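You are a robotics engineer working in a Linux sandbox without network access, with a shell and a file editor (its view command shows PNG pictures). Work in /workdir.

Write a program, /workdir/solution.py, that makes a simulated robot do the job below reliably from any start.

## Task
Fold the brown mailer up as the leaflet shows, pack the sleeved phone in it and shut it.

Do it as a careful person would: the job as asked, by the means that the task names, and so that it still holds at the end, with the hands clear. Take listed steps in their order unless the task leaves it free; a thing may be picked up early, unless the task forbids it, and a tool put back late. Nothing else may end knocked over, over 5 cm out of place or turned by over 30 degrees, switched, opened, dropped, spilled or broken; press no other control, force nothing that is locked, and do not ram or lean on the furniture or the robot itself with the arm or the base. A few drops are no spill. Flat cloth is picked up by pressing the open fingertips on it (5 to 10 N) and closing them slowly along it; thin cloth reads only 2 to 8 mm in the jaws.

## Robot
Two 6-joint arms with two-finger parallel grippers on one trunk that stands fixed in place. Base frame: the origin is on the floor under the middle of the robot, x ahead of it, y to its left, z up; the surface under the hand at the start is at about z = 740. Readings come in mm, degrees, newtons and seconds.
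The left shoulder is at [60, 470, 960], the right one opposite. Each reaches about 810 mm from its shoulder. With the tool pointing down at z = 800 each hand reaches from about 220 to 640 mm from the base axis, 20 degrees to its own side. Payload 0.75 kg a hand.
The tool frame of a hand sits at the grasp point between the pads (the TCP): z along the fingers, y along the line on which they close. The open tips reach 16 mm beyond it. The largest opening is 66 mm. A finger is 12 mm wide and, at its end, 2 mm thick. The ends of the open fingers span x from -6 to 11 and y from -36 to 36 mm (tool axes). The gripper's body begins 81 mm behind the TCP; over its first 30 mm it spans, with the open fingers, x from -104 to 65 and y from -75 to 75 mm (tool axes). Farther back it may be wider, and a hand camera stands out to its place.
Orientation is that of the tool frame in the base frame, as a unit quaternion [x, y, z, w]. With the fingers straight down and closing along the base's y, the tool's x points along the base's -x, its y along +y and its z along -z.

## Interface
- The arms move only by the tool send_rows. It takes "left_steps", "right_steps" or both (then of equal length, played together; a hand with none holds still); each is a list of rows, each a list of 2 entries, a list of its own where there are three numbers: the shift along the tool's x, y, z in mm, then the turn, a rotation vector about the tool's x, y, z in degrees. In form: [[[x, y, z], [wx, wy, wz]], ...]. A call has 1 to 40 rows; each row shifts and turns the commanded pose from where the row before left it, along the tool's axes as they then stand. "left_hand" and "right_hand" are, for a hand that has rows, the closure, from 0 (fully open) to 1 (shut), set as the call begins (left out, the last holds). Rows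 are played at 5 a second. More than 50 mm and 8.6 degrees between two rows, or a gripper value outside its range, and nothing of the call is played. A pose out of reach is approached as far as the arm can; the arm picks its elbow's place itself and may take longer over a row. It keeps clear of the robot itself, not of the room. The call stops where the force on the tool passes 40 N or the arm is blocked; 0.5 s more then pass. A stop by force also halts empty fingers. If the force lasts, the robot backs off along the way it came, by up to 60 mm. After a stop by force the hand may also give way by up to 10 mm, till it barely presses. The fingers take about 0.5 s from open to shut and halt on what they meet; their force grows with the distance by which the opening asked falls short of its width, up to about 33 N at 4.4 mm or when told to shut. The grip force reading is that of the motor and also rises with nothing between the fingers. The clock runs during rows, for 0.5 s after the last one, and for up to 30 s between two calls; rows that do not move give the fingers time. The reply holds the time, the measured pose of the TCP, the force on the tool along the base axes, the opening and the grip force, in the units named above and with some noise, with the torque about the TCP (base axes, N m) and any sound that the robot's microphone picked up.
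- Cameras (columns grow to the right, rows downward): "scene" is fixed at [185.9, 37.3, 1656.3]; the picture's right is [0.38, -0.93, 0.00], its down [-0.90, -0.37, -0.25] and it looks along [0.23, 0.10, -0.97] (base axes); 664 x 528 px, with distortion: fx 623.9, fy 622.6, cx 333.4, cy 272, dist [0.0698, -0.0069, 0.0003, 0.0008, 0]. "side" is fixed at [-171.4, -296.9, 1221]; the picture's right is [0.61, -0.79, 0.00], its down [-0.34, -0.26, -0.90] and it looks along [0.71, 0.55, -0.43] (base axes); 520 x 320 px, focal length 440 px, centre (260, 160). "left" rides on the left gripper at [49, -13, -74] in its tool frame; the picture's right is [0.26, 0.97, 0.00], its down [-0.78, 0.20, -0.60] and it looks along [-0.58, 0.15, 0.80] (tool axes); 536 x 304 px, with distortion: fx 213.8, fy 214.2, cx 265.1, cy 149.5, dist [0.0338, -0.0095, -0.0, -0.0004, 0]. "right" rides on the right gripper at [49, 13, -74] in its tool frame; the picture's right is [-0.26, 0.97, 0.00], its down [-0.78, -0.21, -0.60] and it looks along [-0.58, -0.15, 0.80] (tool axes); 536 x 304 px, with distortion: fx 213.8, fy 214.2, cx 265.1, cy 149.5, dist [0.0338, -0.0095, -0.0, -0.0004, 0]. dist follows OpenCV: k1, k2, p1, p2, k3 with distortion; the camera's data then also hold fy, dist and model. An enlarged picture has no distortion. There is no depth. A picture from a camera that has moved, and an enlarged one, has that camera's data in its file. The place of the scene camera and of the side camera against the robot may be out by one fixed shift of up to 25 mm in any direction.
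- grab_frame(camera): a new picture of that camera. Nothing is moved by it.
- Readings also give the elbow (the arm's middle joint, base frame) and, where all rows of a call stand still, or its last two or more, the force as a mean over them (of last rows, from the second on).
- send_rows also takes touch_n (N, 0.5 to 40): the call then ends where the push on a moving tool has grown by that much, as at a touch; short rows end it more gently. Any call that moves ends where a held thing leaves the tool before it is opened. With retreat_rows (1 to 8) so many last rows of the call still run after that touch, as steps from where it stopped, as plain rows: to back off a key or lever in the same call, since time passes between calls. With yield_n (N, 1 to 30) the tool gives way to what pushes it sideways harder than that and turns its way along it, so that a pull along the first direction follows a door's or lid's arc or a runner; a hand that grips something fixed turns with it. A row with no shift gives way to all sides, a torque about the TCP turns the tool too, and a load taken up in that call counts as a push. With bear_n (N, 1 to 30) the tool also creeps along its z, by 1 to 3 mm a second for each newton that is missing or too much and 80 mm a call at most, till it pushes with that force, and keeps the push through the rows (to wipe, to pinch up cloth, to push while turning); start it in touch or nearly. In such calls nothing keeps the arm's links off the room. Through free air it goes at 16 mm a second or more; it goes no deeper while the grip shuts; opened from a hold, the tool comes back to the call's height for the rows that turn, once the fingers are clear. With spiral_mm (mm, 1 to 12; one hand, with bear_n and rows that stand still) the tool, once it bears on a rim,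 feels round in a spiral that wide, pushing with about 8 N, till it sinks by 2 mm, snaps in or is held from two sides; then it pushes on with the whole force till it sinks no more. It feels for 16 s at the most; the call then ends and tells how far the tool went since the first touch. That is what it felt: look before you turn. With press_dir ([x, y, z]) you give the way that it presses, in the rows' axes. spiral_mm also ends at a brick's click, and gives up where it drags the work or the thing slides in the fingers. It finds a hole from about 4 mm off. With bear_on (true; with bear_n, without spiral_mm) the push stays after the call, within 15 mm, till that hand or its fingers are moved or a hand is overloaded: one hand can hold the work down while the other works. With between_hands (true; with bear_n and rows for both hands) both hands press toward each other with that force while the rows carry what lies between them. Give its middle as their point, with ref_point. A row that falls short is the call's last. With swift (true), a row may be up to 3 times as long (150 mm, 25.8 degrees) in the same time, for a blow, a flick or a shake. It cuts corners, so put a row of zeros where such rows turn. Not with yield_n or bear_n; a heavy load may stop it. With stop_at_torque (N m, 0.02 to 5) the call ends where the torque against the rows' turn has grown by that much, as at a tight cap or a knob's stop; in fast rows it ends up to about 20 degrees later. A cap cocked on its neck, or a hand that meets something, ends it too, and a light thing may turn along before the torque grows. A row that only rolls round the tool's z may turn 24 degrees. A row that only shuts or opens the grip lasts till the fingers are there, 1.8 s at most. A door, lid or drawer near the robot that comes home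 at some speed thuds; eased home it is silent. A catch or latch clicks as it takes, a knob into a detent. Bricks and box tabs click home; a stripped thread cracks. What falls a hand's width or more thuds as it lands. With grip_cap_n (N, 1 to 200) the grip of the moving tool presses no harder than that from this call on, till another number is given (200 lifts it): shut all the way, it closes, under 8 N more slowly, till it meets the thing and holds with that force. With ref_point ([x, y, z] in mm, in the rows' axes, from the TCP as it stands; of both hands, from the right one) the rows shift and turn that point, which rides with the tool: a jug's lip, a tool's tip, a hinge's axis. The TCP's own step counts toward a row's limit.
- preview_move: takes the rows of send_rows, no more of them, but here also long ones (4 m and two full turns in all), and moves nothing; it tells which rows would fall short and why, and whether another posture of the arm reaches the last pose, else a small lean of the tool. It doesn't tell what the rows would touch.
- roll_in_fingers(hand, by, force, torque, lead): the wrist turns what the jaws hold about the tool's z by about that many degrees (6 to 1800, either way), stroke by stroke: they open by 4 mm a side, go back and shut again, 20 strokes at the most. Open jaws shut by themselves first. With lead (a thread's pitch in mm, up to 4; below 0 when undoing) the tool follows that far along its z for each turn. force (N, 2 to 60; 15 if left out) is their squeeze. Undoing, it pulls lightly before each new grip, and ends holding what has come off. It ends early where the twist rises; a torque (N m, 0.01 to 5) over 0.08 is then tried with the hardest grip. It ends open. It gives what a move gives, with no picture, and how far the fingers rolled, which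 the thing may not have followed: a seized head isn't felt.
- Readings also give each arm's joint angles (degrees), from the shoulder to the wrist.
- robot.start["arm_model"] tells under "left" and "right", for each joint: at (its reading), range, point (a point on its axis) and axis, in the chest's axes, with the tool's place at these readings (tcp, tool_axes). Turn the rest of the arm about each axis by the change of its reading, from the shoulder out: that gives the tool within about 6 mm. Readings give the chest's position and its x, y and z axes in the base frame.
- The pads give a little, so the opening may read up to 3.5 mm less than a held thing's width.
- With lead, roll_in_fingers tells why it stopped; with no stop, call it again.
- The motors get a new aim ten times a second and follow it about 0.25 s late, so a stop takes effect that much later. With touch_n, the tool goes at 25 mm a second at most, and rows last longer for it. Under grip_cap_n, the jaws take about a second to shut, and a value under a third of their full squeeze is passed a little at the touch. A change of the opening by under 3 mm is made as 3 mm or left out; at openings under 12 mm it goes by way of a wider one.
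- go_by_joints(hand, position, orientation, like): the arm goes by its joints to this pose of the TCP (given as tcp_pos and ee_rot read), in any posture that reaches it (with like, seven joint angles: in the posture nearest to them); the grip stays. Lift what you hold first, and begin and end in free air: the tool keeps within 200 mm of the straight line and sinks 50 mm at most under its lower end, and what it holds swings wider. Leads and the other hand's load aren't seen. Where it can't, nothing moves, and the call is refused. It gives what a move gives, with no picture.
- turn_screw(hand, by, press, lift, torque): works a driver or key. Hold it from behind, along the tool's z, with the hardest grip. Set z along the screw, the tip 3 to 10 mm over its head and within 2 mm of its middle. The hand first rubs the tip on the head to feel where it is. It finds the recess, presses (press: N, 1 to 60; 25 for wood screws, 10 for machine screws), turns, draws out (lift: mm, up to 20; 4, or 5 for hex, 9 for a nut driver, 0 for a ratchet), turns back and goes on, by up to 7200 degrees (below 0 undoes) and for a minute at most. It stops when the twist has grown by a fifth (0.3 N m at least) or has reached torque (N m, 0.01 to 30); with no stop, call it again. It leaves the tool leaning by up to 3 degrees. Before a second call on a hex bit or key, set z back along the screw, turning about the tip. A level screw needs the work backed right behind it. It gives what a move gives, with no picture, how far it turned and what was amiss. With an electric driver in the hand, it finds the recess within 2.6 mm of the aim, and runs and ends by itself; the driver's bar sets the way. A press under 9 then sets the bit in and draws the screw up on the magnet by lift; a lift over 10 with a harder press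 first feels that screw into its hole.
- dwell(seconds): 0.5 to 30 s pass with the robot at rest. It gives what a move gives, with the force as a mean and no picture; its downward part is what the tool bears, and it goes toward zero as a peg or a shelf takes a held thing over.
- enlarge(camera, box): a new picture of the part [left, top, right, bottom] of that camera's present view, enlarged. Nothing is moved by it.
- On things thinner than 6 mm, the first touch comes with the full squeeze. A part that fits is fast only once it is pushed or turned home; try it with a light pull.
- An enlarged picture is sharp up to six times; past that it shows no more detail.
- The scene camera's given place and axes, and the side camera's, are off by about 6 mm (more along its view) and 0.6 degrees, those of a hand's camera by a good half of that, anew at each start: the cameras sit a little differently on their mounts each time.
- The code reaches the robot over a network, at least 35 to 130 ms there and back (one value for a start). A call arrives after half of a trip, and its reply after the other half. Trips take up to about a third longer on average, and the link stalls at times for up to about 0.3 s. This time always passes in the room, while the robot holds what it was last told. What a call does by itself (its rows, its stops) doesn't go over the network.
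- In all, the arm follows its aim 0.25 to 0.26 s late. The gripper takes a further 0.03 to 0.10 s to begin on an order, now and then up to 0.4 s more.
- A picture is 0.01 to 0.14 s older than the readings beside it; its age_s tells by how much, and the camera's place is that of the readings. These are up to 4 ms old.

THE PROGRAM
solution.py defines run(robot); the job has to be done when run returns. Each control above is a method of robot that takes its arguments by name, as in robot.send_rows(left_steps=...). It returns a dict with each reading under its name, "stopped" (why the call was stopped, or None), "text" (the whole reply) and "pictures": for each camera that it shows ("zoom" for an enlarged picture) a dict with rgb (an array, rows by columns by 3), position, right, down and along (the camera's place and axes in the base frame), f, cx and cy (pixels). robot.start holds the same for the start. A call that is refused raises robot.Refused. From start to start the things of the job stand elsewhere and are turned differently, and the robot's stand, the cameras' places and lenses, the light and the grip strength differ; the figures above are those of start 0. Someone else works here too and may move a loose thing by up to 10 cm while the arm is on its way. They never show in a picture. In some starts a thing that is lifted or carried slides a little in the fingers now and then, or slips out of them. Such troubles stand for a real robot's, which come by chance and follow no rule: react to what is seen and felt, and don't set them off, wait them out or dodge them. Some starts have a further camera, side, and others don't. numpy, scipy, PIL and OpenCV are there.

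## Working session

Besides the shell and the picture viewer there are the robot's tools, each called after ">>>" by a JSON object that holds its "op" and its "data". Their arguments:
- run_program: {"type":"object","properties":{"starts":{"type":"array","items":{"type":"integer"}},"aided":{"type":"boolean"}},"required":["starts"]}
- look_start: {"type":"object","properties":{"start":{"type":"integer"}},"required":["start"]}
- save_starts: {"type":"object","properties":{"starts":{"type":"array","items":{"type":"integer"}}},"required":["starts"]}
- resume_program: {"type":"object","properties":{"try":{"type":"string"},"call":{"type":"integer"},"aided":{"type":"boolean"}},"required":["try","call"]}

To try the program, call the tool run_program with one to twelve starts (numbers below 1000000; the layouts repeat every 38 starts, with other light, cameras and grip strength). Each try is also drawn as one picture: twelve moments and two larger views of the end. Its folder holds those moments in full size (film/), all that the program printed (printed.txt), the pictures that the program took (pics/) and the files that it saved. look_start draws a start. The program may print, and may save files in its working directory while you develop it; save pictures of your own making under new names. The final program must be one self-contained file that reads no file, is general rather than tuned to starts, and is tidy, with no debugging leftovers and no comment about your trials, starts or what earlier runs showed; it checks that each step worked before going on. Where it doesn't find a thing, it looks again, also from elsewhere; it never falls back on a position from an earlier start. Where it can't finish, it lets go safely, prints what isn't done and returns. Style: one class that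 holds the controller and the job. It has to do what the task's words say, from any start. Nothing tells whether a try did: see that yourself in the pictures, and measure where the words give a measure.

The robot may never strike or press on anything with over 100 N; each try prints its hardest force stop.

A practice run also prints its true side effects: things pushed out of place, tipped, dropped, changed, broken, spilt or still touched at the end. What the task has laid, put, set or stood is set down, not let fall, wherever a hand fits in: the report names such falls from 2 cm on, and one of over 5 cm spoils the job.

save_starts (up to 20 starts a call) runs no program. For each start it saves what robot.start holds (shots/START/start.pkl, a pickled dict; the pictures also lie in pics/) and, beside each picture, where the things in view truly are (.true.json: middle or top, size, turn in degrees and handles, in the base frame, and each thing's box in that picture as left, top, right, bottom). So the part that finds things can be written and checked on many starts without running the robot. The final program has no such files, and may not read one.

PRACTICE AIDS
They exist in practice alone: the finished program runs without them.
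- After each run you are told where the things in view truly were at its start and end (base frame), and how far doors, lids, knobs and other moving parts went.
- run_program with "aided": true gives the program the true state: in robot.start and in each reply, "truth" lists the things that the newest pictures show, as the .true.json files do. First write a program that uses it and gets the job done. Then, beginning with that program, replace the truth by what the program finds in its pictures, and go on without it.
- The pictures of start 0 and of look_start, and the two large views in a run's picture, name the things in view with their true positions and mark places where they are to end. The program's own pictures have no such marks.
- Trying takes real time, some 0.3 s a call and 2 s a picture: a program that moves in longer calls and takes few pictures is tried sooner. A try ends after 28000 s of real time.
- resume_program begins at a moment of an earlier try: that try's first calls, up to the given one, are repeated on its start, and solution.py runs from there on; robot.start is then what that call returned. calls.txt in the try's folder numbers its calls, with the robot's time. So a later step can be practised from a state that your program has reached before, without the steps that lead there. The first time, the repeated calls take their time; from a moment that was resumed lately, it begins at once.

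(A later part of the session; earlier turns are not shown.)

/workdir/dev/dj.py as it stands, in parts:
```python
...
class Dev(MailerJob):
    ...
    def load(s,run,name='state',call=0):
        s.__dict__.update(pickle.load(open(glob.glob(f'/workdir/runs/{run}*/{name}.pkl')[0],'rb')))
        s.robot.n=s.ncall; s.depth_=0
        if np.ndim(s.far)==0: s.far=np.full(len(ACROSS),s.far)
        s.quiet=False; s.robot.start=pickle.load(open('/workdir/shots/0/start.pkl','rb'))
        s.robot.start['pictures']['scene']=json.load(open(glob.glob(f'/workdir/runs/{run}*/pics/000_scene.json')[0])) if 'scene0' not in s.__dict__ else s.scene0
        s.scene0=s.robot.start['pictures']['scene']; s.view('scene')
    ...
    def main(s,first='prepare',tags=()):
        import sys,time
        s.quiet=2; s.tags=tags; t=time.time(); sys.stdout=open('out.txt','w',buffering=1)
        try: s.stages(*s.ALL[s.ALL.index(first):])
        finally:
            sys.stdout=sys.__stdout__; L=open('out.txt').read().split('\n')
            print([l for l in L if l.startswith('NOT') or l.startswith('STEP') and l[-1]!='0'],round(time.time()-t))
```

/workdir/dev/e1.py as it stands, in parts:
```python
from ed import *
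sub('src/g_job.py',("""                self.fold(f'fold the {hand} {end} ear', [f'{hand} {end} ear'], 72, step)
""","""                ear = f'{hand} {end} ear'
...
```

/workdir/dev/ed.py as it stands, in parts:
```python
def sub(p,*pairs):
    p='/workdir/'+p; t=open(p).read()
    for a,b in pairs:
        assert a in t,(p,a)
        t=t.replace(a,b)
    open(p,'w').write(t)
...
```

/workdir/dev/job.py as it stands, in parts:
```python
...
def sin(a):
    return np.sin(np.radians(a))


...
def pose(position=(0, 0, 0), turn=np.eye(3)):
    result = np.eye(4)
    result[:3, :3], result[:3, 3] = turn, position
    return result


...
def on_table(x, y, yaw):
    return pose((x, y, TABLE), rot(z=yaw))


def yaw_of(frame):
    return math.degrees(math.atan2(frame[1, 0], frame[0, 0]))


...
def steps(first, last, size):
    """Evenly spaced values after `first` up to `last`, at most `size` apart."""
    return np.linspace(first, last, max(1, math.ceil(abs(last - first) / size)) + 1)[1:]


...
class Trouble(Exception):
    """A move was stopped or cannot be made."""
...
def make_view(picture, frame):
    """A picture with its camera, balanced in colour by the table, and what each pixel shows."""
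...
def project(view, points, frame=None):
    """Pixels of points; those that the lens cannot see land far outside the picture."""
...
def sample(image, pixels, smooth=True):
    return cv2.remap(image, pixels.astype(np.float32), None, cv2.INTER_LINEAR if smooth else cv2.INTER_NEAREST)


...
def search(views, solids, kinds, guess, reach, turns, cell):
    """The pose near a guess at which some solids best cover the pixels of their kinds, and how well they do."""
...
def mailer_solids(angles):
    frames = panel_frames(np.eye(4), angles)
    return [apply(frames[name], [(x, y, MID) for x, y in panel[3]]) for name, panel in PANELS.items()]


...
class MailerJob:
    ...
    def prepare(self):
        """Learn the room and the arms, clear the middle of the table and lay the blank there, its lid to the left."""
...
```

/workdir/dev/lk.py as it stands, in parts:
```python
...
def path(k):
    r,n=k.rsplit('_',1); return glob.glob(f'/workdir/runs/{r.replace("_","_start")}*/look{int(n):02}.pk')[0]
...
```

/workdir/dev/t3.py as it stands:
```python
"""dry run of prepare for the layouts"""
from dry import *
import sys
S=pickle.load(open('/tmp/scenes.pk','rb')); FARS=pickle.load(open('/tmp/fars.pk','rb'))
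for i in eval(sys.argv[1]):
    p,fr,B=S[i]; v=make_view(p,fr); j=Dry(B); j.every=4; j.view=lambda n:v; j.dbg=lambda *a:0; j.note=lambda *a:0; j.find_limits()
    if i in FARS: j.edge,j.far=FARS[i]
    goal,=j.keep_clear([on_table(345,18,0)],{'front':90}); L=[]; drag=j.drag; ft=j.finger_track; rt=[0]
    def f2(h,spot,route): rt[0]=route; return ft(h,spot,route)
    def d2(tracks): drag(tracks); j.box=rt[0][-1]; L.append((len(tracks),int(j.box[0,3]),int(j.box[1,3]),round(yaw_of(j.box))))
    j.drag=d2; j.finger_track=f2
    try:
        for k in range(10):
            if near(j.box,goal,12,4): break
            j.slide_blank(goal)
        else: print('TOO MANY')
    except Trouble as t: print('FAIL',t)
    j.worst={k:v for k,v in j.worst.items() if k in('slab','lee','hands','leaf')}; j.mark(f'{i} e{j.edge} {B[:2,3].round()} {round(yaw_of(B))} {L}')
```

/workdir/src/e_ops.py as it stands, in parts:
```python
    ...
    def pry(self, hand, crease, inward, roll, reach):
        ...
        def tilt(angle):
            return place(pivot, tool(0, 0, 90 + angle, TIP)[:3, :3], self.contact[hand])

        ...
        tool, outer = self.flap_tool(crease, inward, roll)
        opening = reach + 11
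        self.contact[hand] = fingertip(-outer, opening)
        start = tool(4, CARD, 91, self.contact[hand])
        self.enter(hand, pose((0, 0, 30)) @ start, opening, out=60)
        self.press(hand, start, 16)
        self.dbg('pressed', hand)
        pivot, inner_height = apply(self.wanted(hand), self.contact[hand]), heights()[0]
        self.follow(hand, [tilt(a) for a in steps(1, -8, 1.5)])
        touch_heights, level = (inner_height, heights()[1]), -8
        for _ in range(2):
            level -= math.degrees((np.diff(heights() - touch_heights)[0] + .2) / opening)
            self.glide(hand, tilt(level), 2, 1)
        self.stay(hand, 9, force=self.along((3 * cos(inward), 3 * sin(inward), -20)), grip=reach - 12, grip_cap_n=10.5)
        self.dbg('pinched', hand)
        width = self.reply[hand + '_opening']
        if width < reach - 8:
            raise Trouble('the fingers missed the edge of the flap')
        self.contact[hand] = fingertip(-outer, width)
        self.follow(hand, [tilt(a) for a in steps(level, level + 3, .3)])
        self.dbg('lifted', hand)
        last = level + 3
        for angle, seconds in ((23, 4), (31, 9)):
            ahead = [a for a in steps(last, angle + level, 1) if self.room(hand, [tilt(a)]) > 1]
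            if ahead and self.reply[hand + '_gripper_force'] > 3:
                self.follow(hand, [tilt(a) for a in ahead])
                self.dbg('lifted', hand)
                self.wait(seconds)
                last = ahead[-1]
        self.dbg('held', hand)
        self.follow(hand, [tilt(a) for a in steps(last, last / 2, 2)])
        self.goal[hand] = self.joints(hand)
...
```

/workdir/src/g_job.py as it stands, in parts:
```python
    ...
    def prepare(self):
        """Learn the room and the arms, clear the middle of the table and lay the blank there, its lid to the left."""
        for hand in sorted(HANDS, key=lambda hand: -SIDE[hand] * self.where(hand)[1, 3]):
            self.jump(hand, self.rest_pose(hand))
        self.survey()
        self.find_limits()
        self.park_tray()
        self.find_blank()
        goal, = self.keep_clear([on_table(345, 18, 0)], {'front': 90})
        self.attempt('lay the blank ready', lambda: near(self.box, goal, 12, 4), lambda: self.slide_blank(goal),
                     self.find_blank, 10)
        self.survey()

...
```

```bash
cd /workdir/dev; python3 - <<'E'
from ed import *
sub('src/e_ops.py',("[tilt(a) for a in steps(1, -8, 1.5)]","[pose((0, 0, opening * sin(max(0, -4 - a)))) @ tilt(a) for a in steps(1, -8, 1.5)]"),
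 ("steps(last, angle + level, 1) if","steps(last, angle + level, .6) if"))
sub('src/g_job.py',("on_table(345, 18, 0)","on_table(345, 8, 0)"))
sub('dev/t4.py',("on_table(345,18,0)","on_table(345,8,0)"))
E
python3 t4.py 6 "[0,5,19,12,27,33]" 2>&1 | head -6;  python3 t3.py "range(0,38,3)" 2>&1 | tail -15
cat > ../solution.py <<'E'
import sys; sys.path.insert(0,'/workdir/dev')
from dj import *
class P(Dev):
    def fold(s,what,*a):
        if what=='raise the front wall': raise Trouble('enough')
        super().fold(what,*a)
def run(robot): P(robot).main()
E
```

```text
Traceback (most recent call last):
  File "/workdir/dev/t4.py", line 54, in <module>
    rng=np.random.default_rng(i); j=D(rng,FARS[LAY[i%len(LAY)]][1])
                                          ~~~~^^^^^^^^^^^^^^^^^
KeyError: 0
0 e180 [398. 208.] -38 [(2, 345, 18, 0)] slab 53 l: | leaf 160 l: | lee 6 r:j5 | hands 99 l: | t 35
3 e224 [461. 198.] -8 [(2, 440, 165, -7), (2, 345, 18, 0)] slab 43 r: | leaf 225 l: | lee 6 r:j2 | hands 99 l: | t 58
6 e200 [427. 267.] -113 [(2, 359, 92, -39), (2, 345, 18, 0)] slab 47 l: | leaf 137 l: | lee 12 l:j5 | hands 99 l: | t 65
9 e276 [490. 187.] -11 [(2, 464, 157, -9), (2, 379, 58, -3), (2, 345, 18, 0)] slab 89 r: | leaf 206 l: | lee 6 r:j5 | hands 99 l: | t 80
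12 e176 [338. 155.] -116 [(2, 327, 55, -42), (2, 345, 18, 0)] slab 41 r: | leaf 96 l: | lee 10 l:j5 | hands 99 l: | t 65
15 e180 [343. 193.] 180 [(2, 384, 127, 108), (2, 367, 41, 33), (2, 345, 18, 0)] slab 32 l: | leaf 70 l: | lee 5 l:j5 | hands 99 l: | t 98
18 e160 [442. 180.] 156 [(2, 431, 100, 86), (2, 359, 24, 12), (2, 345, 18, 0)] slab 29 l: | leaf 117 r: | lee 6 l:j5 | hands 99 l: | t 95
21 e232 [402.  65.] -109 [(2, 351, 22, -35), (2, 345, 18, 0)] slab 36 l: | leaf 122 l: | lee 10 l:j5 | hands 99 l: | t 64
24 e224 [408.  93.] -67 [(2, 345, 18, 0)] slab 104 l: | leaf 55 l: | lee 8 l:j2 | hands 99 l: | t 35
27 e188 [321.  95.] -106 [(2, 327, 31, -32), (2, 345, 18, 0)] slab 53 r: | leaf 102 l: | lee 11 l:j5 | hands 99 l: | t 63
30 e220 [432. 129.] -49 [(2, 345, 18, 0)] slab 110 l: | leaf 27 l: | lee 13 r:j2 | hands 99 l: | t 34
33 e180 [281. 197.] -108 [(2, 283, 156, -58), (2, 317, 130, 0)] slab 34 r: | leaf 85 r: | lee 7 l:j5 | hands 65 l: | t 65
36 e180 [328. 244.] 37 [(2, 335, 153, 23), (2, 345, 18, 0)] slab 64 r: | leaf 97 l: | lee 5 l:j5 | hands 96 l: | t 58
```

```bash
cd /workdir/dev; sed -i 's/345,18,0/345,8,0/' t3.py; python3 -c "
import pickle; print(sorted(pickle.load(open('/tmp/fars.pk','rb'))))"; python3 t3.py "range(0,38,2)" 2>&1 | cut -c1-170; python3 t4.py 4 "[19,23,27,33]" 2>&1 | head -6
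```

```text
[13, 14, 15, 16, 17, 18, 19, 20, 21, 22, 29, 30, 31, 32, 33, 34, 35, 36, 37]
0 e180 [398. 208.] -38 [(2, 360, 67, -12), (2, 345, 8, 0)] slab 100 l: | leaf 133 r: | lee 9 r:j2 | hands 99 l: | t 58
2 e192 [366.  69.] -28 [(2, 345, 8, 0)] slab 77 l: | leaf 160 l: | lee 11 l:j5 | hands 99 l: | t 27
4 e180 [408. 108.] 33 [(2, 345, 8, 0)] slab 53 r: | leaf 194 l: | lee 5 l:j5 | hands 99 l: | t 29
6 e200 [427. 267.] -113 [(2, 359, 85, -39), (2, 345, 8, 0)] slab 48 l: | leaf 137 l: | lee 12 r:j2 | hands 99 l: | t 65
8 e180 [362. 251.] -60 [(2, 345, 8, 0)] slab 107 l: | leaf 55 l: | lee 8 r:j2 | hands 99 l: | t 38
10 e180 [381. 214.] 151 [(2, 394, 105, 77), (2, 347, 10, 3)] slab 24 r: | leaf 89 r: | lee 5 l:j5 | hands 94 l: | t 72
12 e176 [338. 155.] -116 [(2, 327, 49, -42), (2, 345, 8, 0)] slab 48 r: | leaf 96 l: | lee 11 l:j5 | hands 99 l: | t 65
14 e188 [387. 201.] 13 [(2, 345, 8, 0)] slab 44 r: | leaf 179 r: | lee 5 l:j5 | hands 99 l: | t 34
16 e272 [486.  93.] 40 [(2, 387, 30, 12), (2, 345, 8, 0)] slab 78 r: | leaf 214 r: | lee 8 r:j2 | hands 99 l: | t 52
18 e160 [442. 180.] 156 [(2, 431, 96, 86), (2, 359, 15, 12), (2, 345, 8, 0)] slab 29 l: | leaf 117 r: | lee 7 l:j5 | hands 99 l: | t 95
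20 e216 [401. 108.] -128 [(2, 348, 40, -56), (2, 345, 8, 0)] slab 30 l: | leaf 82 l: | lee 7 r:j2 | hands 99 l: | t 69
22 e192 [396. 115.] 8 [(2, 345, 8, 0)] slab 78 r: | leaf 182 l: | lee 9 l:j5 | hands 99 l: | t 29
24 e224 [408.  93.] -67 [(2, 345, 8, 0)] slab 104 l: | leaf 55 l: | lee 8 l:j2 | hands 99 l: | t 35
26 e188 [388.  97.] 25 [(2, 345, 8, 0)] slab 72 r: | leaf 220 r: | lee 6 l:j5 | hands 99 l: | t 28
28 e196 [325. 264.] -98 [(2, 332, 61, -24), (2, 345, 8, 0)] slab 76 r: | leaf 53 l: | lee 10 l:j5 | hands 99 l: | t 62
30 e220 [432. 129.] -49 [(2, 345, 8, 0)] slab 110 l: | leaf 27 l: | lee 13 r:j2 | hands 99 l: | t 34
32 e188 [352.  42.] -25 [(2, 345, 8, 0)] slab 104 l: | leaf 71 l: | lee 14 l:j5 | hands 99 l: | t 27
34 e192 [385.  18.] 48 [(2, 345, 8, 0)] slab 44 l: | leaf 148 l: | lee 12 l:j5 | hands 99 l: | t 31
36 e180 [328. 244.] 37 [(2, 335, 152, 23), (2, 345, 8, 0)] slab 64 r: | leaf 98 l: | lee 5 l:j5 | hands 96 l: | t 58
Traceback (most recent call last):
  File "/workdir/dev/t4.py", line 54, in <module>
    rng=np.random.default_rng(i); j=D(rng,FARS[LAY[i%len(LAY)]][1])
                                          ~~~~^^^^^^^^^^^^^^^^^
KeyError: 23
```

```bash
cd /workdir/dev; python3 t4.py 6 "[19,13,30,36,22,17]" 2>&1 | head -6
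```

```text
lift the front wall              body 30 r: | tab 63 r: | slab 38 r: | leaf 192 r: | lee 10 r:j2 | hands 99 r: t 44
lift the tuck flap               body 30 l: | tab 62 l: | slab 94 l: | leaf 172 l: | lee 17 l:j5 | hands 99 l: t 43
raise the front wall             body 22 l:lid | tab 25 l: | slab 45 r: | leaf 170 l: | lee 6 r:j5 | hands 15 r: t 44
lift the back wall               body 14 r:front | tab 36 l: | slab 65 r: | leaf 166 r: | lee 7 r:j5 | hands 12 l: t 45
move the mailer                  body 0 r:lid | tab 115 r: | slab 34 r: | leaf 136 r: | lee 12 r:j2 | hands 99 r: t 12
raise the back wall              body 12 l:lid | tab 22 r: | slab 67 r: | leaf 33 l: | lee 18 l:j2 | hands 95 l: t 60
```

>>> {"op": "run_program", "data": {"starts": [185,133,120,117,119,122], "aided": true}}

```text
start 185: the program ran to its end; ended at 553 s after 299 calls; force stops 0; side effects: rb tray was pushed out of place; picture: runs/106_start185/film.png
truly, at the start (base frame, mm): brown mailer middle [281.0, 197.0, 741.0], turned -108.0 degrees; sleeved phone middle [332.0, -110.0, 756.0], turned 85.0 degrees; brown mailer inside top [285.0, 196.0, 743.0], turned -108.0 degrees; brown mailer right inner wall middle [229.0, 38.0, 741.0], turned to 0.0 degrees (shut 90.0, open 0.0); blue parts tray middle [332.0, -110.0, 745.0], turned 85.0 degrees; brown mailer right back ear middle [317.0, 66.0, 741.0], turned to 0.0 degrees (shut 90.0, open 0.0); brown mailer right wall top middle [237.0, 62.0, 741.0], turned to 0.0 degrees (shut 90.0, open 0.0); brown mailer right outer wall middle [245.0, 87.0, 741.0], turned to 0.0 degrees (shut 90.0, open 0.0); brown mailer right lid wing middle [397.0, 56.0, 741.0], turned to 0.0 degrees (shut 90.0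, open 0.0); brown mailer left back ear middle [388.0, 281.0, 741.0], turned to 0.0 degrees (shut 90.0, open 0.0); brown mailer left inner wall middle [334.0, 356.0, 741.0], turned to 0.0 degrees (shut 90.0, open 0.0); brown mailer left wall top middle [326.0, 332.0, 741.0], turned to 0.0 degrees (shut 90.0, open 0.0); brown mailer left outer wall middle [318.0, 307.0, 741.0], turned to 0.0 degrees (shut 90.0, open 0.0); brown mailer left lid wing middle [458.0, 242.0, 741.0], turned to 0.0 degrees (shut 90.0, open 0.0); brown mailer right front ear middle [175.0, 113.0, 741.0], turned to -0.0 degrees (shut 90.0, open 0.0); brown mailer left front ear middle [245.0, 328.0, 741.0], turned to -0.0 degrees (shut 90.0, open 0.0)
truly, at the end (base frame, mm): brown mailer middle [327.0, 152.0, 742.0], turned -3.0 degrees; sleeved phone middle [368.0, -297.0, 756.0], turned 85.0 degrees; brown mailer inside top [328.0, 156.0, 743.0], turned -3.0 degrees; brown mailer left lid wing middle [237.0, 310.0, 742.0], turned to 0.3 degrees (shut 90.0, open 0.0); brown mailer left back ear middle [218.0, 232.0, 742.0], turned to 0.1 degrees (shut 90.0, open 0.0); brown mailer lid middle [334.0, 303.0, 742.0], turned to 0.0 degrees (shut 90.0, open 0.0); brown mailer tuck flap middle [338.0, 374.0, 745.0], turned to 11.0 degrees (shut 90.0, open 0.0); brown mailer back wall middle [331.0, 229.0, 742.0], turned to -0.1 degrees (shut 90.0, open 0.0); blue parts tray middle [368.0, -297.0, 745.0], turned 85.0 degrees; brown mailer left outer wall middle [212.0, 157.0, 742.0], turned to 0.4 degrees (shut 90.0, open 0.0); brown mailer left wall top middle [186.0, 159.0, 742.0], turned to 0.3 degrees (shut 90.0, open 0.0); brown mailer left inner wall middle [160.0, 160.0, 742.0], turned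 to -0.0 degrees (shut 90.0, open 0.0); brown mailer right lid wing middle [432.0, 301.0, 742.0], turned to 0.5 degrees (shut 90.0, open 0.0); brown mailer right back ear middle [444.0, 222.0, 742.0], turned to 0.3 degrees (shut 90.0, open 0.0); brown mailer left front ear middle [211.0, 83.0, 747.0], turned to 0.2 degrees (shut 90.0, open 0.0); brown mailer front wall middle [324.0, 77.0, 747.0], turned to 14.2 degrees (shut 90.0, open 0.0)
truly, parts that move: brown mailer right inner wall turns from 90 (shut) to 0 (open) degrees: 0 at the start, 0 to 0.1 on the way, 0 at the end; brown mailer right back ear turns from 90 (shut) to 0 (open) degrees: 0 at the start, 0 to 0.3 on the way, 0.3 at the end; brown mailer right wall top turns from 90 (shut) to 0 (open) degrees: 0 at the start, -0.1 to 0.4 on the way, 0 at the end; brown mailer right outer wall turns from 90 (shut) to 0 (open) degrees: 0 at the start, -0.1 to 0.4 on the way, 0 at the end; brown mailer right lid wing turns from 90 (shut) to 0 (open) degrees: 0 at the start, 0 to 0.5 on the way, 0.5 at the end; brown mailer left back ear turns from 90 (shut) to 0 (open) degrees: 0 at the start, 0 to 0.2 on the way, 0.1 at the end; brown mailer left inner wall turns from 90 (shut) to 0 (open) degrees: 0 at the start, 0 to 0 on the way, -0 at the end; brown mailer left wall top turns from 90 (shut) to 0 (open) degrees: 0 at the start, 0 to 0.5 on the way, 0.3 at the end
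['STEP lay the blank ready 1', 'STEP lay the blank ready 2', 'STEP lay the blank ready 3', 'STEP lift the front wall 1', 'NOT DONE enough'] 478

start 133: the program ran to its end; ended at 399 s after 226 calls; force stops 0; side effects: rb tray was pushed out of place; picture: runs/106_start133/film.png
truly, at the start (base frame, mm): brown mailer middle [296.0, 212.0, 741.0], turned -69.0 degrees; sleeved phone middle [333.0, -117.0, 756.0], turned -58.0 degrees; brown mailer inside top [300.0, 213.0, 743.0], turned -69.0 degrees; brown mailer left back ear middle [327.0, 344.0, 741.0], turned to 0.0 degrees (shut 90.0, open 0.0); brown mailer left lid wing middle [405.0, 357.0, 741.0], turned to 0.0 degrees (shut 90.0, open 0.0); brown mailer left inner wall middle [237.0, 368.0, 741.0], turned to 0.0 degrees (shut 90.0, open 0.0); brown mailer left wall top middle [246.0, 344.0, 741.0], turned to 0.0 degrees (shut 90.0, open 0.0); brown mailer left outer wall middle [255.0, 320.0, 741.0], turned to 0.0 degrees (shut 90.0, open 0.0); brown mailer back wall middle [368.0, 239.0, 741.0], turned to -0.0 degrees (shut 90.0, open 0.0); brown mailer lid middle [438.0, 265.0, 741.0], turned to -0.0 degrees (shut 90.0, open 0.0); brown mailer right inner wall middle [355.0, 55.0, 741.0], turned to 0.0 degrees (shut 90.0, open 0.0); brown mailer left front ear middle [186.0, 291.0, 741.0], turned to -0.0 degrees (shut 90.0, open 0.0); brown mailer right front ear middle [266.0, 79.0, 741.0], turned to -0.0 degrees (shut 90.0, open 0.0); brown mailer right wall top middle [346.0, 79.0, 741.0], turned to 0.0 degrees (shut 90.0, open 0.0); brown mailer right outer wall middle [337.0, 103.0, 741.0], turned to 0.0 degrees (shut 90.0, open 0.0); blue parts tray middle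 [333.0, -117.0, 745.0], turned -58.0 degrees
truly, at the end (base frame, mm): brown mailer middle [322.0, 33.0, 742.0], turned -3.0 degrees; sleeved phone middle [372.0, -329.0, 756.0], turned -57.0 degrees; brown mailer inside top [322.0, 37.0, 743.0], turned -3.0 degrees; brown mailer tuck flap middle [332.0, 255.0, 746.0], turned to 13.4 degrees (shut 90.0, open 0.0); brown mailer left lid wing middle [231.0, 191.0, 742.0], turned to 0.6 degrees (shut 90.0, open 0.0); blue parts tray middle [371.0, -328.0, 745.0], turned -57.0 degrees; brown mailer lid middle [329.0, 184.0, 742.0], turned to 0.0 degrees (shut 90.0, open 0.0); brown mailer left back ear middle [212.0, 114.0, 742.0], turned to 0.3 degrees (shut 90.0, open 0.0); brown mailer back wall middle [325.0, 110.0, 742.0], turned to -0.0 degrees (shut 90.0, open 0.0); brown mailer right lid wing middle [427.0, 182.0, 742.0], turned to 0.4 degrees (shut 90.0, open 0.0); brown mailer left front ear middle [205.0, -36.0, 747.0], turned to 0.0 degrees (shut 90.0, open 0.0); brown mailer front wall middle [318.0, -42.0, 747.0], turned to 13.8 degrees (shut 90.0, open 0.0); brown mailer left outer wall middle [206.0, 39.0, 742.0], turned to 0.0 degrees (shut 90.0, open 0.0); brown mailer left wall top middle [180.0, 40.0, 742.0], turned to 0.0 degrees (shut 90.0, open 0.0); brown mailer right back ear middle [438.0, 103.0, 742.0], turned to 0.3 degrees (shut 90.0, open 0.0); brown mailer left inner wall middle [155.0, 41.0, 742.0], turned to 0.0 degrees (shut 90.0, open 0.0)
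truly, parts that move: brown mailer left back ear turns from 90 (shut) to 0 (open) degrees: 0 at the start, 0 to 0.4 on the way, 0.3 at the end; brown mailer left lid wing turns from 90 (shut) to 0 (open) degrees: 0 at the start, 0 to 0.6 on the way, 0.6 at the end; brown mailer left inner wall turns from 90 (shut) to 0 (open) degrees: 0 at the start, 0 to 0 on the way, 0 at the end; brown mailer left wall top turns from 90 (shut) to 0 (open) degrees: 0 at the start, 0 to 0 on the way, 0 at the end; brown mailer left outer wall turns from 90 (shut) to 0 (open) degrees: 0 at the start, 0 to 0.6 on the way, 0 at the end; brown mailer back wall turns from 90 (shut) to 0 (open) degrees: -0 at the start, -0.1 to 0.1 on the way, -0 at the end; brown mailer lid turns from 90 (shut) to 0 (open) degrees: -0 at the start, -0.1 to -0 on the way, 0 at the end; brown mailer right inner wall turns from 90 (shut) to 0 (open) degrees: 0 at the start, -0.4 to 0.6 on the way, 0.5 at the end
['STEP lay the blank ready 1', 'NOT DONE enough'] 362

start 120: the program ran to its end; ended at 445 s after 251 calls; force stops 0; side effects: rb tray was pushed out of place; picture: runs/106_start120/film.png
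truly, at the start (base frame, mm): brown mailer middle [427.0, 266.0, 741.0], turned -113.0 degrees; sleeved phone middle [364.0, -76.0, 756.0], turned -37.0 degrees; brown mailer inside top [431.0, 265.0, 743.0], turned -113.0 degrees; brown mailer left front ear middle [402.0, 400.0, 741.0], turned to -0.0 degrees (shut 90.0, open 0.0); brown mailer left outer wall middle [473.0, 373.0, 741.0], turned to 0.0 degrees (shut 90.0, open 0.0); blue parts tray middle [364.0, -76.0, 745.0], turned -37.0 degrees; brown mailer left wall top middle [483.0, 397.0, 741.0], turned to 0.0 degrees (shut 90.0, open 0.0); brown mailer left inner wall middle [493.0, 420.0, 741.0], turned to 0.0 degrees (shut 90.0, open 0.0); brown mailer left back ear middle [541.0, 341.0, 741.0], turned to 0.0 degrees (shut 90.0, open 0.0); brown mailer front wall middle [357.0, 296.0, 741.0], turned to 0.0 degrees (shut 90.0, open 0.0); brown mailer right inner wall middle [362.0, 112.0, 741.0], turned to 0.0 degrees (shut 90.0, open 0.0); brown mailer back wall middle [498.0, 236.0, 741.0], turned to -0.0 degrees (shut 90.0, open 0.0); brown mailer right wall top middle [372.0, 136.0, 741.0], turned to 0.0 degrees (shut 90.0, open 0.0); brown mailer left lid wing middle [607.0, 297.0, 741.0], turned to 0.0 degrees (shut 90.0, open 0.0); brown mailer right outer wall middle [382.0, 160.0, 741.0], turned to 0.0 degrees (shut 90.0, open 0.0); brown mailer right front ear middle [314.0, 192.0, 741.0], turned to -0.0 degrees (shut 90.0, open 0.0)
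truly, at the end (base frame, mm): brown mailer middle [343.0, 15.0, 742.0], turned -3.0 degrees; sleeved phone middle [369.0, -334.0, 756.0], turned -38.0 degrees; brown mailer inside top [343.0, 19.0, 743.0], turned -3.0 degrees; blue parts tray middle [369.0, -334.0, 745.0], turned -38.0 degrees; brown mailer tuck flap middle [354.0, 237.0, 745.0], turned to 11.6 degrees (shut 90.0, open 0.0); brown mailer left lid wing middle [253.0, 173.0, 742.0], turned to 0.3 degrees (shut 90.0, open 0.0); brown mailer lid middle [351.0, 166.0, 742.0], turned to 0.0 degrees (shut 90.0, open 0.0); brown mailer left back ear middle [234.0, 96.0, 742.0], turned to 0.3 degrees (shut 90.0, open 0.0); brown mailer back wall middle [347.0, 92.0, 742.0], turned to -0.1 degrees (shut 90.0, open 0.0); brown mailer left front ear middle [226.0, -54.0, 746.0], turned to 0.3 degrees (shut 90.0, open 0.0); brown mailer right lid wing middle [448.0, 163.0, 742.0], turned to 0.4 degrees (shut 90.0, open 0.0); brown mailer front wall middle [339.0, -61.0, 746.0], turned to 13.0 degrees (shut 90.0, open 0.0); brown mailer left outer wall middle [227.0, 21.0, 742.0], turned to 0.2 degrees (shut 90.0, open 0.0); brown mailer left wall top middle [201.0, 22.0, 742.0], turned to 0.1 degrees (shut 90.0, open 0.0); brown mailer left inner wall middle [176.0, 24.0, 742.0], turned to 0.0 degrees (shut 90.0, open 0.0); brown mailer right back ear middle [460.0, 84.0, 742.0], turned to 0.3 degrees (shut 90.0, open 0.0)
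truly, parts that move: brown mailer left front ear turns from 90 (shut) to 0 (open) degrees: -0 at the start, -0 to 0.3 on the way, 0.3 at the end; brown mailer left outer wall turns from 90 (shut) to 0 (open) degrees: 0 at the start, 0 to 0.7 on the way, 0.2 at the end; brown mailer left wall top turns from 90 (shut) to 0 (open) degrees: 0 at the start, 0 to 0.1 on the way, 0.1 at the end; brown mailer left inner wall turns from 90 (shut) to 0 (open) degrees: 0 at the start, 0 to 0.1 on the way, 0 at the end; brown mailer left back ear turns from 90 (shut) to 0 (open) degrees: 0 at the start, 0 to 0.3 on the way, 0.3 at the end; brown mailer front wall turns from 90 (shut) to 0 (open) degrees: 0 at the start, 0 to 32.9 on the way, 13 at the end; brown mailer right inner wall turns from 90 (shut) to 0 (open) degrees: 0 at the start, -0.2 to 0.4 on the way, 0.4 at the end; brown mailer back wall turns from 90 (shut) to 0 (open) degrees: -0 at the start, -0.1 to -0 on the way, -0.1 at the end
['STEP lay the blank ready 1', 'STEP lay the blank ready 2', 'NOT DONE enough'] 393

start 117: the program ran to its end; ended at 463 s after 272 calls; force stops 0; side effects: rb tray was pushed out of place; picture: runs/106_start117/film.png
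truly, at the start (base frame, mm): brown mailer middle [461.0, 198.0, 741.0], turned -8.0 degrees; sleeved phone middle [462.0, -77.0, 756.0], turned 25.0 degrees; brown mailer inside top [462.0, 202.0, 743.0], turned -8.0 degrees; brown mailer back wall middle [472.0, 274.0, 741.0], turned to -0.0 degrees (shut 90.0, open 0.0); brown mailer left back ear middle [359.0, 289.0, 741.0], turned to 0.0 degrees (shut 90.0, open 0.0); brown mailer left lid wing middle [385.0, 364.0, 741.0], turned to 0.0 degrees (shut 90.0, open 0.0); brown mailer lid middle [482.0, 348.0, 741.0], turned to -0.0 degrees (shut 90.0, open 0.0); brown mailer left outer wall middle [346.0, 215.0, 741.0], turned to 0.0 degrees (shut 90.0, open 0.0); brown mailer tuck flap middle [492.0, 419.0, 741.0], turned to -0.0 degrees (shut 90.0, open 0.0); brown mailer left wall top middle [321.0, 218.0, 741.0], turned to 0.0 degrees (shut 90.0, open 0.0); brown mailer left inner wall middle [295.0, 222.0, 741.0], turned to 0.0 degrees (shut 90.0, open 0.0); brown mailer right lid wing middle [579.0, 337.0, 741.0], turned to 0.0 degrees (shut 90.0, open 0.0); brown mailer right back ear middle [583.0, 257.0, 741.0], turned to 0.0 degrees (shut 90.0, open 0.0); brown mailer left front ear middle [339.0, 140.0, 741.0], turned to -0.0 degrees (shut 90.0, open 0.0); brown mailer front wall middle [450.0, 123.0, 741.0], turned to 0.0 degrees (shut 90.0, open 0.0); brown mailer right outer wall middle [576.0, 182.0, 741.0], turned to 0.0 degrees (shut 90.0, open 0.0)
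truly, at the end (base frame, mm): brown mailer middle [357.0, 8.0, 742.0], turned 1.0 degrees; sleeved phone middle [406.0, -339.0, 756.0], turned 24.0 degrees; brown mailer inside top [357.0, 12.0, 743.0], turned 1.0 degrees; brown mailer tuck flap middle [352.0, 230.0, 747.0], turned to 15.5 degrees (shut 90.0, open 0.0); brown mailer left lid wing middle [256.0, 159.0, 742.0], turned to 0.3 degrees (shut 90.0, open 0.0); blue parts tray middle [404.0, -340.0, 745.0], turned 23.0 degrees; brown mailer lid middle [354.0, 159.0, 742.0], turned to -0.1 degrees (shut 90.0, open 0.0); brown mailer left back ear middle [242.0, 80.0, 742.0], turned to 0.0 degrees (shut 90.0, open 0.0); brown mailer left front ear middle [246.0, -69.0, 746.0], turned to 0.5 degrees (shut 90.0, open 0.0); brown mailer back wall middle [355.0, 85.0, 742.0], turned to -0.0 degrees (shut 90.0, open 0.0); brown mailer right lid wing middle [451.0, 164.0, 742.0], turned to 0.5 degrees (shut 90.0, open 0.0); brown mailer front wall middle [359.0, -68.0, 747.0], turned to 13.1 degrees (shut 90.0, open 0.0); brown mailer left outer wall middle [241.0, 5.0, 742.0], turned to 0.3 degrees (shut 90.0, open 0.0); brown mailer left wall top middle [215.0, 5.0, 742.0], turned to 0.0 degrees (shut 90.0, open 0.0); brown mailer left inner wall middle [190.0, 4.0, 742.0], turned to 0.0 degrees (shut 90.0, open 0.0); brown mailer right back ear middle [469.0, 86.0, 742.0], turned to 0.2 degrees (shut 90.0, open 0.0)
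truly, parts that move: brown mailer back wall turns from 90 (shut) to 0 (open) degrees: -0 at the start, -0 to 0.1 on the way, -0 at the end; brown mailer left back ear turns from 90 (shut) to 0 (open) degrees: 0 at the start, 0 to 0 on the way, 0 at the end; brown mailer left lid wing turns from 90 (shut) to 0 (open) degrees: 0 at the start, 0 to 0.3 on the way, 0.3 at the end; brown mailer lid turns from 90 (shut) to 0 (open) degrees: -0 at the start, -0.1 to -0 on the way, -0.1 at the end; brown mailer left outer wall turns from 90 (shut) to 0 (open) degrees: 0 at the start, 0 to 0.5 on the way, 0.3 at the end; brown mailer tuck flap turns from 90 (shut) to 0 (open) degrees: -0 at the start, -0 to 34.2 on the way, 15.5 at the end; brown mailer left wall top turns from 90 (shut) to 0 (open) degrees: 0 at the start, 0 to 0.1 on the way, 0 at the end; brown mailer left inner wall turns from 90 (shut) to 0 (open) degrees: 0 at the start, 0 to 0 on the way, 0 at the end
['STEP lay the blank ready 1', 'STEP lay the blank ready 2', 'STEP lay the blank ready 3', 'NOT DONE enough'] 415

start 119: the program ran to its end; ended at 552 s after 320 calls; force stops 0; side effects: rb tray was pushed out of place; picture: runs/106_start119/film.png
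truly, at the start (base frame, mm): brown mailer middle [273.0, 240.0, 741.0], turned -84.0 degrees; sleeved phone middle [383.0, -57.0, 756.0], turned -80.0 degrees; brown mailer inside top [276.0, 241.0, 743.0], turned -84.0 degrees; blue parts tray middle [383.0, -57.0, 745.0], turned -80.0 degrees; brown mailer right inner wall middle [291.0, 74.0, 741.0], turned to 0.0 degrees (shut 90.0, open 0.0); brown mailer right wall top middle [288.0, 99.0, 741.0], turned to 0.0 degrees (shut 90.0, open 0.0); brown mailer left inner wall middle [254.0, 407.0, 741.0], turned to 0.0 degrees (shut 90.0, open 0.0); brown mailer right back ear middle [360.0, 136.0, 741.0], turned to 0.0 degrees (shut 90.0, open 0.0); brown mailer right outer wall middle [285.0, 125.0, 741.0], turned to 0.0 degrees (shut 90.0, open 0.0); brown mailer left wall top middle [257.0, 382.0, 741.0], turned to 0.0 degrees (shut 90.0, open 0.0); brown mailer left back ear middle [335.0, 361.0, 741.0], turned to 0.0 degrees (shut 90.0, open 0.0); brown mailer left outer wall middle [260.0, 356.0, 741.0], turned to 0.0 degrees (shut 90.0, open 0.0); brown mailer right lid wing middle [436.0, 160.0, 741.0], turned to 0.0 degrees (shut 90.0, open 0.0); brown mailer left lid wing middle [414.0, 354.0, 741.0], turned to 0.0 degrees (shut 90.0, open 0.0); brown mailer right front ear middle [210.0, 120.0, 741.0], turned to -0.0 degrees (shut 90.0, open 0.0); brown mailer left front ear middle [185.0, 345.0, 741.0], turned to -0.0 degrees (shut 90.0, open 0.0)
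truly, at the end (base frame, mm): brown mailer middle [353.0, 7.0, 742.0], turned -2.0 degrees; sleeved phone middle [382.0, -305.0, 756.0], turned -79.0 degrees; brown mailer inside top [354.0, 11.0, 743.0], turned -2.0 degrees; brown mailer tuck flap middle [360.0, 229.0, 745.0], turned to 9.9 degrees (shut 90.0, open 0.0); blue parts tray middle [382.0, -305.0, 745.0], turned -79.0 degrees; brown mailer left lid wing middle [260.0, 163.0, 742.0], turned to 0.3 degrees (shut 90.0, open 0.0); brown mailer lid middle [358.0, 158.0, 742.0], turned to 0.1 degrees (shut 90.0, open 0.0); brown mailer left back ear middle [243.0, 85.0, 742.0], turned to 0.3 degrees (shut 90.0, open 0.0); brown mailer left front ear middle [238.0, -64.0, 747.0], turned to 0.0 degrees (shut 90.0, open 0.0); brown mailer back wall middle [356.0, 84.0, 742.0], turned to -0.1 degrees (shut 90.0, open 0.0); brown mailer front wall middle [351.0, -69.0, 747.0], turned to 13.8 degrees (shut 90.0, open 0.0); brown mailer right lid wing middle [455.0, 158.0, 742.0], turned to 0.5 degrees (shut 90.0, open 0.0); brown mailer left outer wall middle [238.0, 10.0, 742.0], turned to 0.0 degrees (shut 90.0, open 0.0); brown mailer left wall top middle [212.0, 11.0, 742.0], turned to 0.0 degrees (shut 90.0, open 0.0); brown mailer left inner wall middle [186.0, 12.0, 742.0], turned to 0.0 degrees (shut 90.0, open 0.0); brown mailer right back ear middle [469.0, 79.0, 742.0], turned to 0.4 degrees (shut 90.0, open 0.0)
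truly, parts that move: brown mailer right inner wall turns from 90 (shut) to 0 (open) degrees: 0 at the start, -0.5 to 0.2 on the way, -0.1 at the end; brown mailer right wall top turns from 90 (shut) to 0 (open) degrees: 0 at the start, -0.3 to 0 on the way, -0 at the end; brown mailer left inner wall turns from 90 (shut) to 0 (open) degrees: 0 at the start, 0 to 0 on the way, 0 at the end; brown mailer right back ear turns from 90 (shut) to 0 (open) degrees: 0 at the start, 0 to 0.4 on the way, 0.4 at the end; brown mailer right outer wall turns from 90 (shut) to 0 (open) degrees: 0 at the start, -0.1 to 0.4 on the way, 0.1 at the end; brown mailer left wall top turns from 90 (shut) to 0 (open) degrees: 0 at the start, 0 to 0 on the way, 0 at the end; brown mailer left back ear turns from 90 (shut) to 0 (open) degrees: 0 at the start, 0 to 0.3 on the way, 0.3 at the end; brown mailer left outer wall turns from 90 (shut) to 0 (open) degrees: 0 at the start, 0 to 0.7 on the way, 0 at the end
['STEP lay the blank ready 1', 'STEP lay the blank ready 2', 'STEP lay the blank ready 3', 'STEP lay the blank ready 4', 'STEP lay the blank ready 5', 'NOT DONE enough'] 471

start 122: the program ran to its end; ended at 419 s after 232 calls; force stops 0; side effects: rb tray was pushed out of place; picture: runs/106_start122/film.png
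truly, at the start (base frame, mm): brown mailer middle [363.0, 251.0, 741.0], turned -60.0 degrees; sleeved phone middle [363.0, -80.0, 756.0], turned -118.0 degrees; brown mailer inside top [366.0, 253.0, 743.0], turned -60.0 degrees; brown mailer left back ear middle [372.0, 386.0, 741.0], turned to 0.0 degrees (shut 90.0, open 0.0); brown mailer left lid wing middle [448.0, 412.0, 741.0], turned to 0.0 degrees (shut 90.0, open 0.0); brown mailer left wall top middle [292.0, 374.0, 741.0], turned to 0.0 degrees (shut 90.0, open 0.0); brown mailer left outer wall middle [305.0, 352.0, 741.0], turned to 0.0 degrees (shut 90.0, open 0.0); brown mailer left inner wall middle [280.0, 396.0, 741.0], turned to 0.0 degrees (shut 90.0, open 0.0); brown mailer back wall middle [429.0, 289.0, 741.0], turned to -0.0 degrees (shut 90.0, open 0.0); brown mailer lid middle [494.0, 326.0, 741.0], turned to -0.0 degrees (shut 90.0, open 0.0); blue parts tray middle [363.0, -80.0, 745.0], turned -118.0 degrees; brown mailer right front ear middle [353.0, 115.0, 741.0], turned to -0.0 degrees (shut 90.0, open 0.0); brown mailer tuck flap middle [556.0, 361.0, 741.0], turned to -0.0 degrees (shut 90.0, open 0.0); brown mailer left front ear middle [241.0, 312.0, 741.0], turned to -0.0 degrees (shut 90.0, open 0.0); brown mailer right inner wall middle [445.0, 106.0, 741.0], turned to 0.0 degrees (shut 90.0, open 0.0); brown mailer right wall top middle [433.0, 128.0, 741.0], turned to 0.0 degrees (shut 90.0, open 0.0)
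truly, at the end (base frame, mm): brown mailer middle [346.0, -2.0, 742.0], turned -2.0 degrees; sleeved phone middle [365.0, -330.0, 756.0], turned -118.0 degrees; brown mailer inside top [346.0, 2.0, 743.0], turned -2.0 degrees; blue parts tray middle [365.0, -330.0, 745.0], turned -118.0 degrees; brown mailer tuck flap middle [353.0, 220.0, 746.0], turned to 12.6 degrees (shut 90.0, open 0.0); brown mailer left lid wing middle [253.0, 155.0, 742.0], turned to 0.2 degrees (shut 90.0, open 0.0); brown mailer lid middle [351.0, 150.0, 742.0], turned to -0.8 degrees (shut 90.0, open 0.0); brown mailer left back ear middle [235.0, 77.0, 742.0], turned to 0.0 degrees (shut 90.0, open 0.0); brown mailer left front ear middle [230.0, -73.0, 746.0], turned to 0.1 degrees (shut 90.0, open 0.0); brown mailer front wall middle [343.0, -77.0, 747.0], turned to 13.6 degrees (shut 90.0, open 0.0); brown mailer back wall middle [348.0, 75.0, 742.0], turned to -0.1 degrees (shut 90.0, open 0.0); brown mailer right lid wing middle [449.0, 148.0, 742.0], turned to 0.2 degrees (shut 90.0, open 0.0); brown mailer left outer wall middle [230.0, 2.0, 742.0], turned to 0.5 degrees (shut 90.0, open 0.0); brown mailer left wall top middle [204.0, 3.0, 742.0], turned to -0.0 degrees (shut 90.0, open 0.0); brown mailer left inner wall middle [179.0, 4.0, 742.0], turned to -0.0 degrees (shut 90.0, open 0.0); brown mailer right front ear middle [456.0, -80.0, 746.0], turned to 0.1 degrees (shut 90.0, open 0.0)
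truly, parts that move: brown mailer left back ear turns from 90 (shut) to 0 (open) degrees: 0 at the start, 0 to 0 on the way, 0 at the end; brown mailer left lid wing turns from 90 (shut) to 0 (open) degrees: 0 at the start, 0 to 0.2 on the way, 0.2 at the end; brown mailer left wall top turns from 90 (shut) to 0 (open) degrees: 0 at the start, 0 to 0 on the way, -0 at the end; brown mailer left outer wall turns from 90 (shut) to 0 (open) degrees: 0 at the start, 0 to 0.9 on the way, 0.5 at the end; brown mailer left inner wall turns from 90 (shut) to 0 (open) degrees: 0 at the start, 0 to 0 on the way, -0 at the end; brown mailer back wall turns from 90 (shut) to 0 (open) degrees: -0 at the start, -0.1 to -0 on the way, -0.1 at the end; brown mailer lid turns from 90 (shut) to 0 (open) degrees: -0 at the start, -0.8 to -0 on the way, -0.8 at the end; brown mailer right front ear turns from 90 (shut) to 0 (open) degrees: -0 at the start, -0 to 0.1 on the way, 0.1 at the end
['STEP lay the blank ready 1', 'NOT DONE enough'] 379
```

```bash
cd /workdir; for r in 106_start119 106_start117; do grep "dragged\|STEP lay" runs/$r/trace.txt | cut -c1-120; done; sed -n '/STEP lift the front wall 0/,$p' runs/106_start185/trace.txt | cut -c1-120
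```

```text
76 STEP lay the blank ready 0
88 dragged pt [-31.9 179.4   4.6] err [-1.  -3.5  0. ] w 12.0 g 0.6 F [2.2 8.9 3.5] oF [ 2.  -3.9  2.4] {}
88 dragged pt [222.4  58.6   2.8] err [ 6.7  2.1 -2.6] w 12.0 g 0.0 F [ 2.  -3.9  2.4] oF [2.2 8.9 3.5] {}
99 STEP lay the blank ready 1
111 dragged pt [-41.1 204.3   4.4] err [-2.  -2.8 -0.3] w 12.3 g 0.1 F [4.3 7.8 4.5] oF [  6.1 -12.3  12.6] {}
111 dragged pt [228.   25.3   1.2] err [ 3.7 -1.4 -2.7] w 12.9 g 0.9 F [  6.1 -12.3  12.6] oF [4.3 7.8 4.5] {}
122 STEP lay the blank ready 2
134 dragged pt [-13.2 208.6   4.8] err [-2.1 -2.8  0. ] w 12.3 g 1.0 F [5.  6.4 3.5] oF [ -0.4 -13.9  14.7] {}
134 dragged pt [220.6  16.4   3. ] err [-4.8 -5.8 -2.4] w 11.5 g 0.1 F [ -0.4 -13.9  14.7] oF [5.  6.4 3.5] {}
145 STEP lay the blank ready 3
158 dragged pt [  5.2 186.4   5.3] err [-1.6 -2.6  0.2] w 12.0 g 0.3 F [3.9 5.8 3.7] oF [-1.9 -9.6  6.6] {}
158 dragged pt [264.3  61.2   3.1] err [-3.4 -5.2 -2.7] w 11.8 g 0.1 F [-1.9 -9.6  6.6] oF [3.9 5.8 3.7] {}
169 STEP lay the blank ready 4
183 dragged pt [-36.8 130.9   5. ] err [-1.  -2.4 -0.7] w 12.0 g 0.7 F [-6.   2.5  7.8] oF [-3.7 -7.9  8.9] {}
183 dragged pt [206.1 -34.5   2.7] err [ 2.2 -0.5 -0.1] w 11.1 g 0.0 F [-3.7 -7.9  8.9] oF [-6.   2.5  7.8] {}
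194 STEP lay the blank ready 5
206 dragged pt [  6.8 212.9   5.5] err [-2.6 -0.3  0.4] w 12.7 g 1.3 F [ 7.8 -0.9  3.5] oF [-6.3 -5.1  8.5] {}
206 dragged pt [ 84.8 -87.9   3. ] err [ 0.9 -0.9  0.1] w 11.8 g 0.0 F [-6.3 -5.1  8.5] oF [ 7.8 -0.9  3.5] {}
74 STEP lay the blank ready 0
86 dragged pt [-77.  157.8   3.7] err [-2.  -1.1  0.3] w 12.2 g 1.3 F [6.5 1.  3.7] oF [4.1 9.4 3.2] {}
86 dragged pt [ -42.4 -124.8    8.2] err [-1.7 -4.5  0.1] w 10.9 g 0.1 F [4.1 9.4 3.2] oF [6.5 1.  3.7] {}
97 STEP lay the blank ready 1
110 dragged pt [-106.7  107.8    4. ] err [-1.6  0.3  0.1] w 11.7 g 0.9 F [ 5.8 -0.1  2. ] oF [5.2 9.6 2.2] {}
110 dragged pt [ -90.7 -178.     3. ] err [-0.6 -6.  -2.3] w 11.2 g 0.0 F [5.2 9.6 2.2] oF [ 5.8 -0.1  2. ] {}
121 STEP lay the blank ready 2
135 dragged pt [ -7.6 102.8   4.4] err [-5.  -3.3  0.7] w 11.5 g 0.0 F [-3.6  3.8 -0.5] oF [5.3 7.1 3.9] {}
135 dragged pt [   4.8 -177.8    4.6] err [-3.2 -4.   0.2] w 11.0 g 0.0 F [5.3 7.1 3.9] oF [-3.6  3.8 -0.5] {}
146 STEP lay the blank ready 3
158 dragged pt [ 36.1 190.4   3.5] err [-3.9  0.1  0.2] w 11.8 g 0.7 F [ 7.5 -1.8  2.4] oF [5.3 6.5 4.4] {}
158 dragged pt [ 40.6 -89.5   3.2] err [-5.8  0.1 -0.1] w 11.2 g 0.1 F [5.3 6.5 4.4] oF [ 7.5 -1.8  2.4] {}
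221 STEP lift the front wall 0
227 pressed pt [-46.9 -49.7   2.3] err [-0.1  0.1 -0.3] w 55.7 g 0.1 F [ 5.1 -5.6 21.3] oF [-2.5 -0.8  1.2] {}
231 pinched pt [-47.2 -50.1   2.7] err [-0.3  3.2  0.3] w 48.7 g 7.9 F [ 1.3 -3.4  8.1] oF [-1.4 -0.6  0.6] {}
232 lifted pt [-47.8 -48.    2.7] err [-1.   2.3 -0.1] w 47.3 g 8.3 F [ 3.7 -9.9 11.7] oF [-1.6  0.1  1.2] {}
233 lifted pt [-48.5 -47.4   3. ] err [-1.8  3.2 -0.3] w 46.4 g 7.8 F [ 2.1 -6.8 14.7] oF [-2.2 -0.7  0.6] {}
235 lifted pt [-49.3 -50.9   2.9] err [-2.5  6.2 -4. ] w 31.6 g 0.0 F [ 0.5 -2.1 10.5] oF [-0.6 -0.2  0.9] {}
236 held pt [-49.2 -50.3   3. ] err [-2.4  6.8 -4. ] w 31.4 g 0.0 F [ 0.7 -2.9 11. ] oF [-0.3 -0.6  0.2] {}
246 STEP lift the front wall 1
252 pressed pt [-46.7 -47.    2.5] err [-0.1  0.1 -0.3] w 56.0 g 0.4 F [ 3.4 -4.8 24.5] oF [-0.5  0.2  0. ] {}
256 pinched pt [-47.1 -47.5   2.5] err [-0.5  2.5 -0.2] w 50.0 g 9.4 F [ 4.8 -9.6 11.6] oF [-0.8 -0.7 -0.2] {}
257 lifted pt [-47.9 -45.7   2.6] err [-1.4  2.1 -0.3] w 48.6 g 9.9 F [  3.8 -10.   12.1] oF [-0.4  0.1  0.1] {}
258 lifted pt [-48.1 -45.1   3.2] err [-1.6  3.2 -0.3] w 47.3 g 8.3 F [ 3.5 -7.8 12.2] oF [0.3 0.4 0.1] {}
260 lifted pt [-49.  -46.8   3.9] err [-2.5  3.9 -1.3] w 41.5 g 10.0 F [ 3.3 -6.7 10.5] oF [-0.5 -0.1  0.2] {}
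261 held pt [-48.9 -45.7   4. ] err [-2.3  5.  -1.2] w 41.4 g 9.4 F [ 0.3 -5.8  8.9] oF [ 0.2 -0.1  0.4] {}
272 DUMP lift_the_front_wall 272
272 STEP lift the tuck flap 0
278 pressed pt [ -0.8 199.2   1.7] err [ 0.1  0.1 -0.3] w 50.0 g 0.1 F [ 1.1 -0.1 19.5] oF [-0.   0.2  0.2] {}
282 pinched pt [ -0.8 200.3   1.5] err [ 0.1 -2.3 -0.4] w 43.0 g 9.2 F [-1.9  1.  21.5] oF [-0.5  1.8 -0.8] {}
283 lifted pt [ -0.6 199.9   1.6] err [ 0.3  0.8 -0.5] w 42.9 g 8.7 F [-2.7  4.5 23.8] oF [ 1.   1.2 -0.7] {}
284 lifted pt [ -0.7 200.    2.3] err [ 0.2  0.4 -0.2] w 41.7 g 8.4 F [-2.7  6.1 18.6] oF [ 0.2  0.4 -0.1] {}
286 lifted pt [ -1.3 201.8   2.8] err [-0.4 -4.6 -3.3] w 26.3 g 0.1 F [-0.9  0.5 11.7] oF [-0.1 -0.   0.1] {}
287 held pt [ -1.2 201.8   2.7] err [-0.3 -4.7 -3.5] w 25.9 g 0.0 F [-0.4 -1.3 14.3] oF [ 0.1 -0.5 -0.4] {}
298 DUMP lift_the_tuck_flap 298
```

```bash
cd /workdir/dev; cat > t23.py <<'E'
from dj import *
import sys
run=glob.glob(f'/workdir/runs/{sys.argv[1]}*')[0]; S=pickle.load(open(run+'/prepare.pkl','rb')); last=None; ims=[]
for f in sorted(glob.glob(run+'/pics/*_scene.png')):
    if not int(sys.argv[2])<=int(f.split('/')[-1][:3])<=int(sys.argv[3]): continue
    p=json.load(open(f[:-3]+'json')); p['rgb']=cv2.imread(f)[...,::-1].copy(); v=make_view(p,S['scene_frame'])
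    b,q=search([v],mailer_solids({}),('card',),on_table(380,60,0),360,np.arange(0,360,4),6)
    x,y=np.meshgrid(np.arange(650,50,-2.),np.arange(500,-200,-2.),indexing='ij'); im=sample(p['rgb'][...,::-1].copy(),project(v,np.stack([x,y,0*x+740],-1)))
    print(f[-14:],b[:2,3],round(yaw_of(b)),round(q,2)); ims.append(im)
ims=ims[:12]; ims+=[ims[0]*0]*(-len(ims)%4); cv2.imwrite('/workdir/v.png',np.vstack([np.hstack(ims[i:i+4]) for i in range(0,len(ims),4)]))
E
python3 t23.py 106_start119 76 230
```

```text
/082_scene.png [266. 246.] -84 0.77
/090_scene.png [266. 246.] -84 0.77
/093_scene.png [266. 246.] -84 0.79
/116_scene.png [260. 222.] -76 0.78
/119_scene.png [260. 222.] -76 0.81
/142_scene.png [254. 198.] -68 0.79
/145_scene.png [254. 198.] -68 0.78
/167_scene.png [254. 174.] -60 0.8
/170_scene.png [260. 174.] -60 0.77
/193_scene.png [260. 108.] -40 0.77
/196_scene.png [260. 108.] -40 0.72
/220_scene.png [332.  24.] -8 0.86
/223_scene.png [332.  24.] -8 0.81
```

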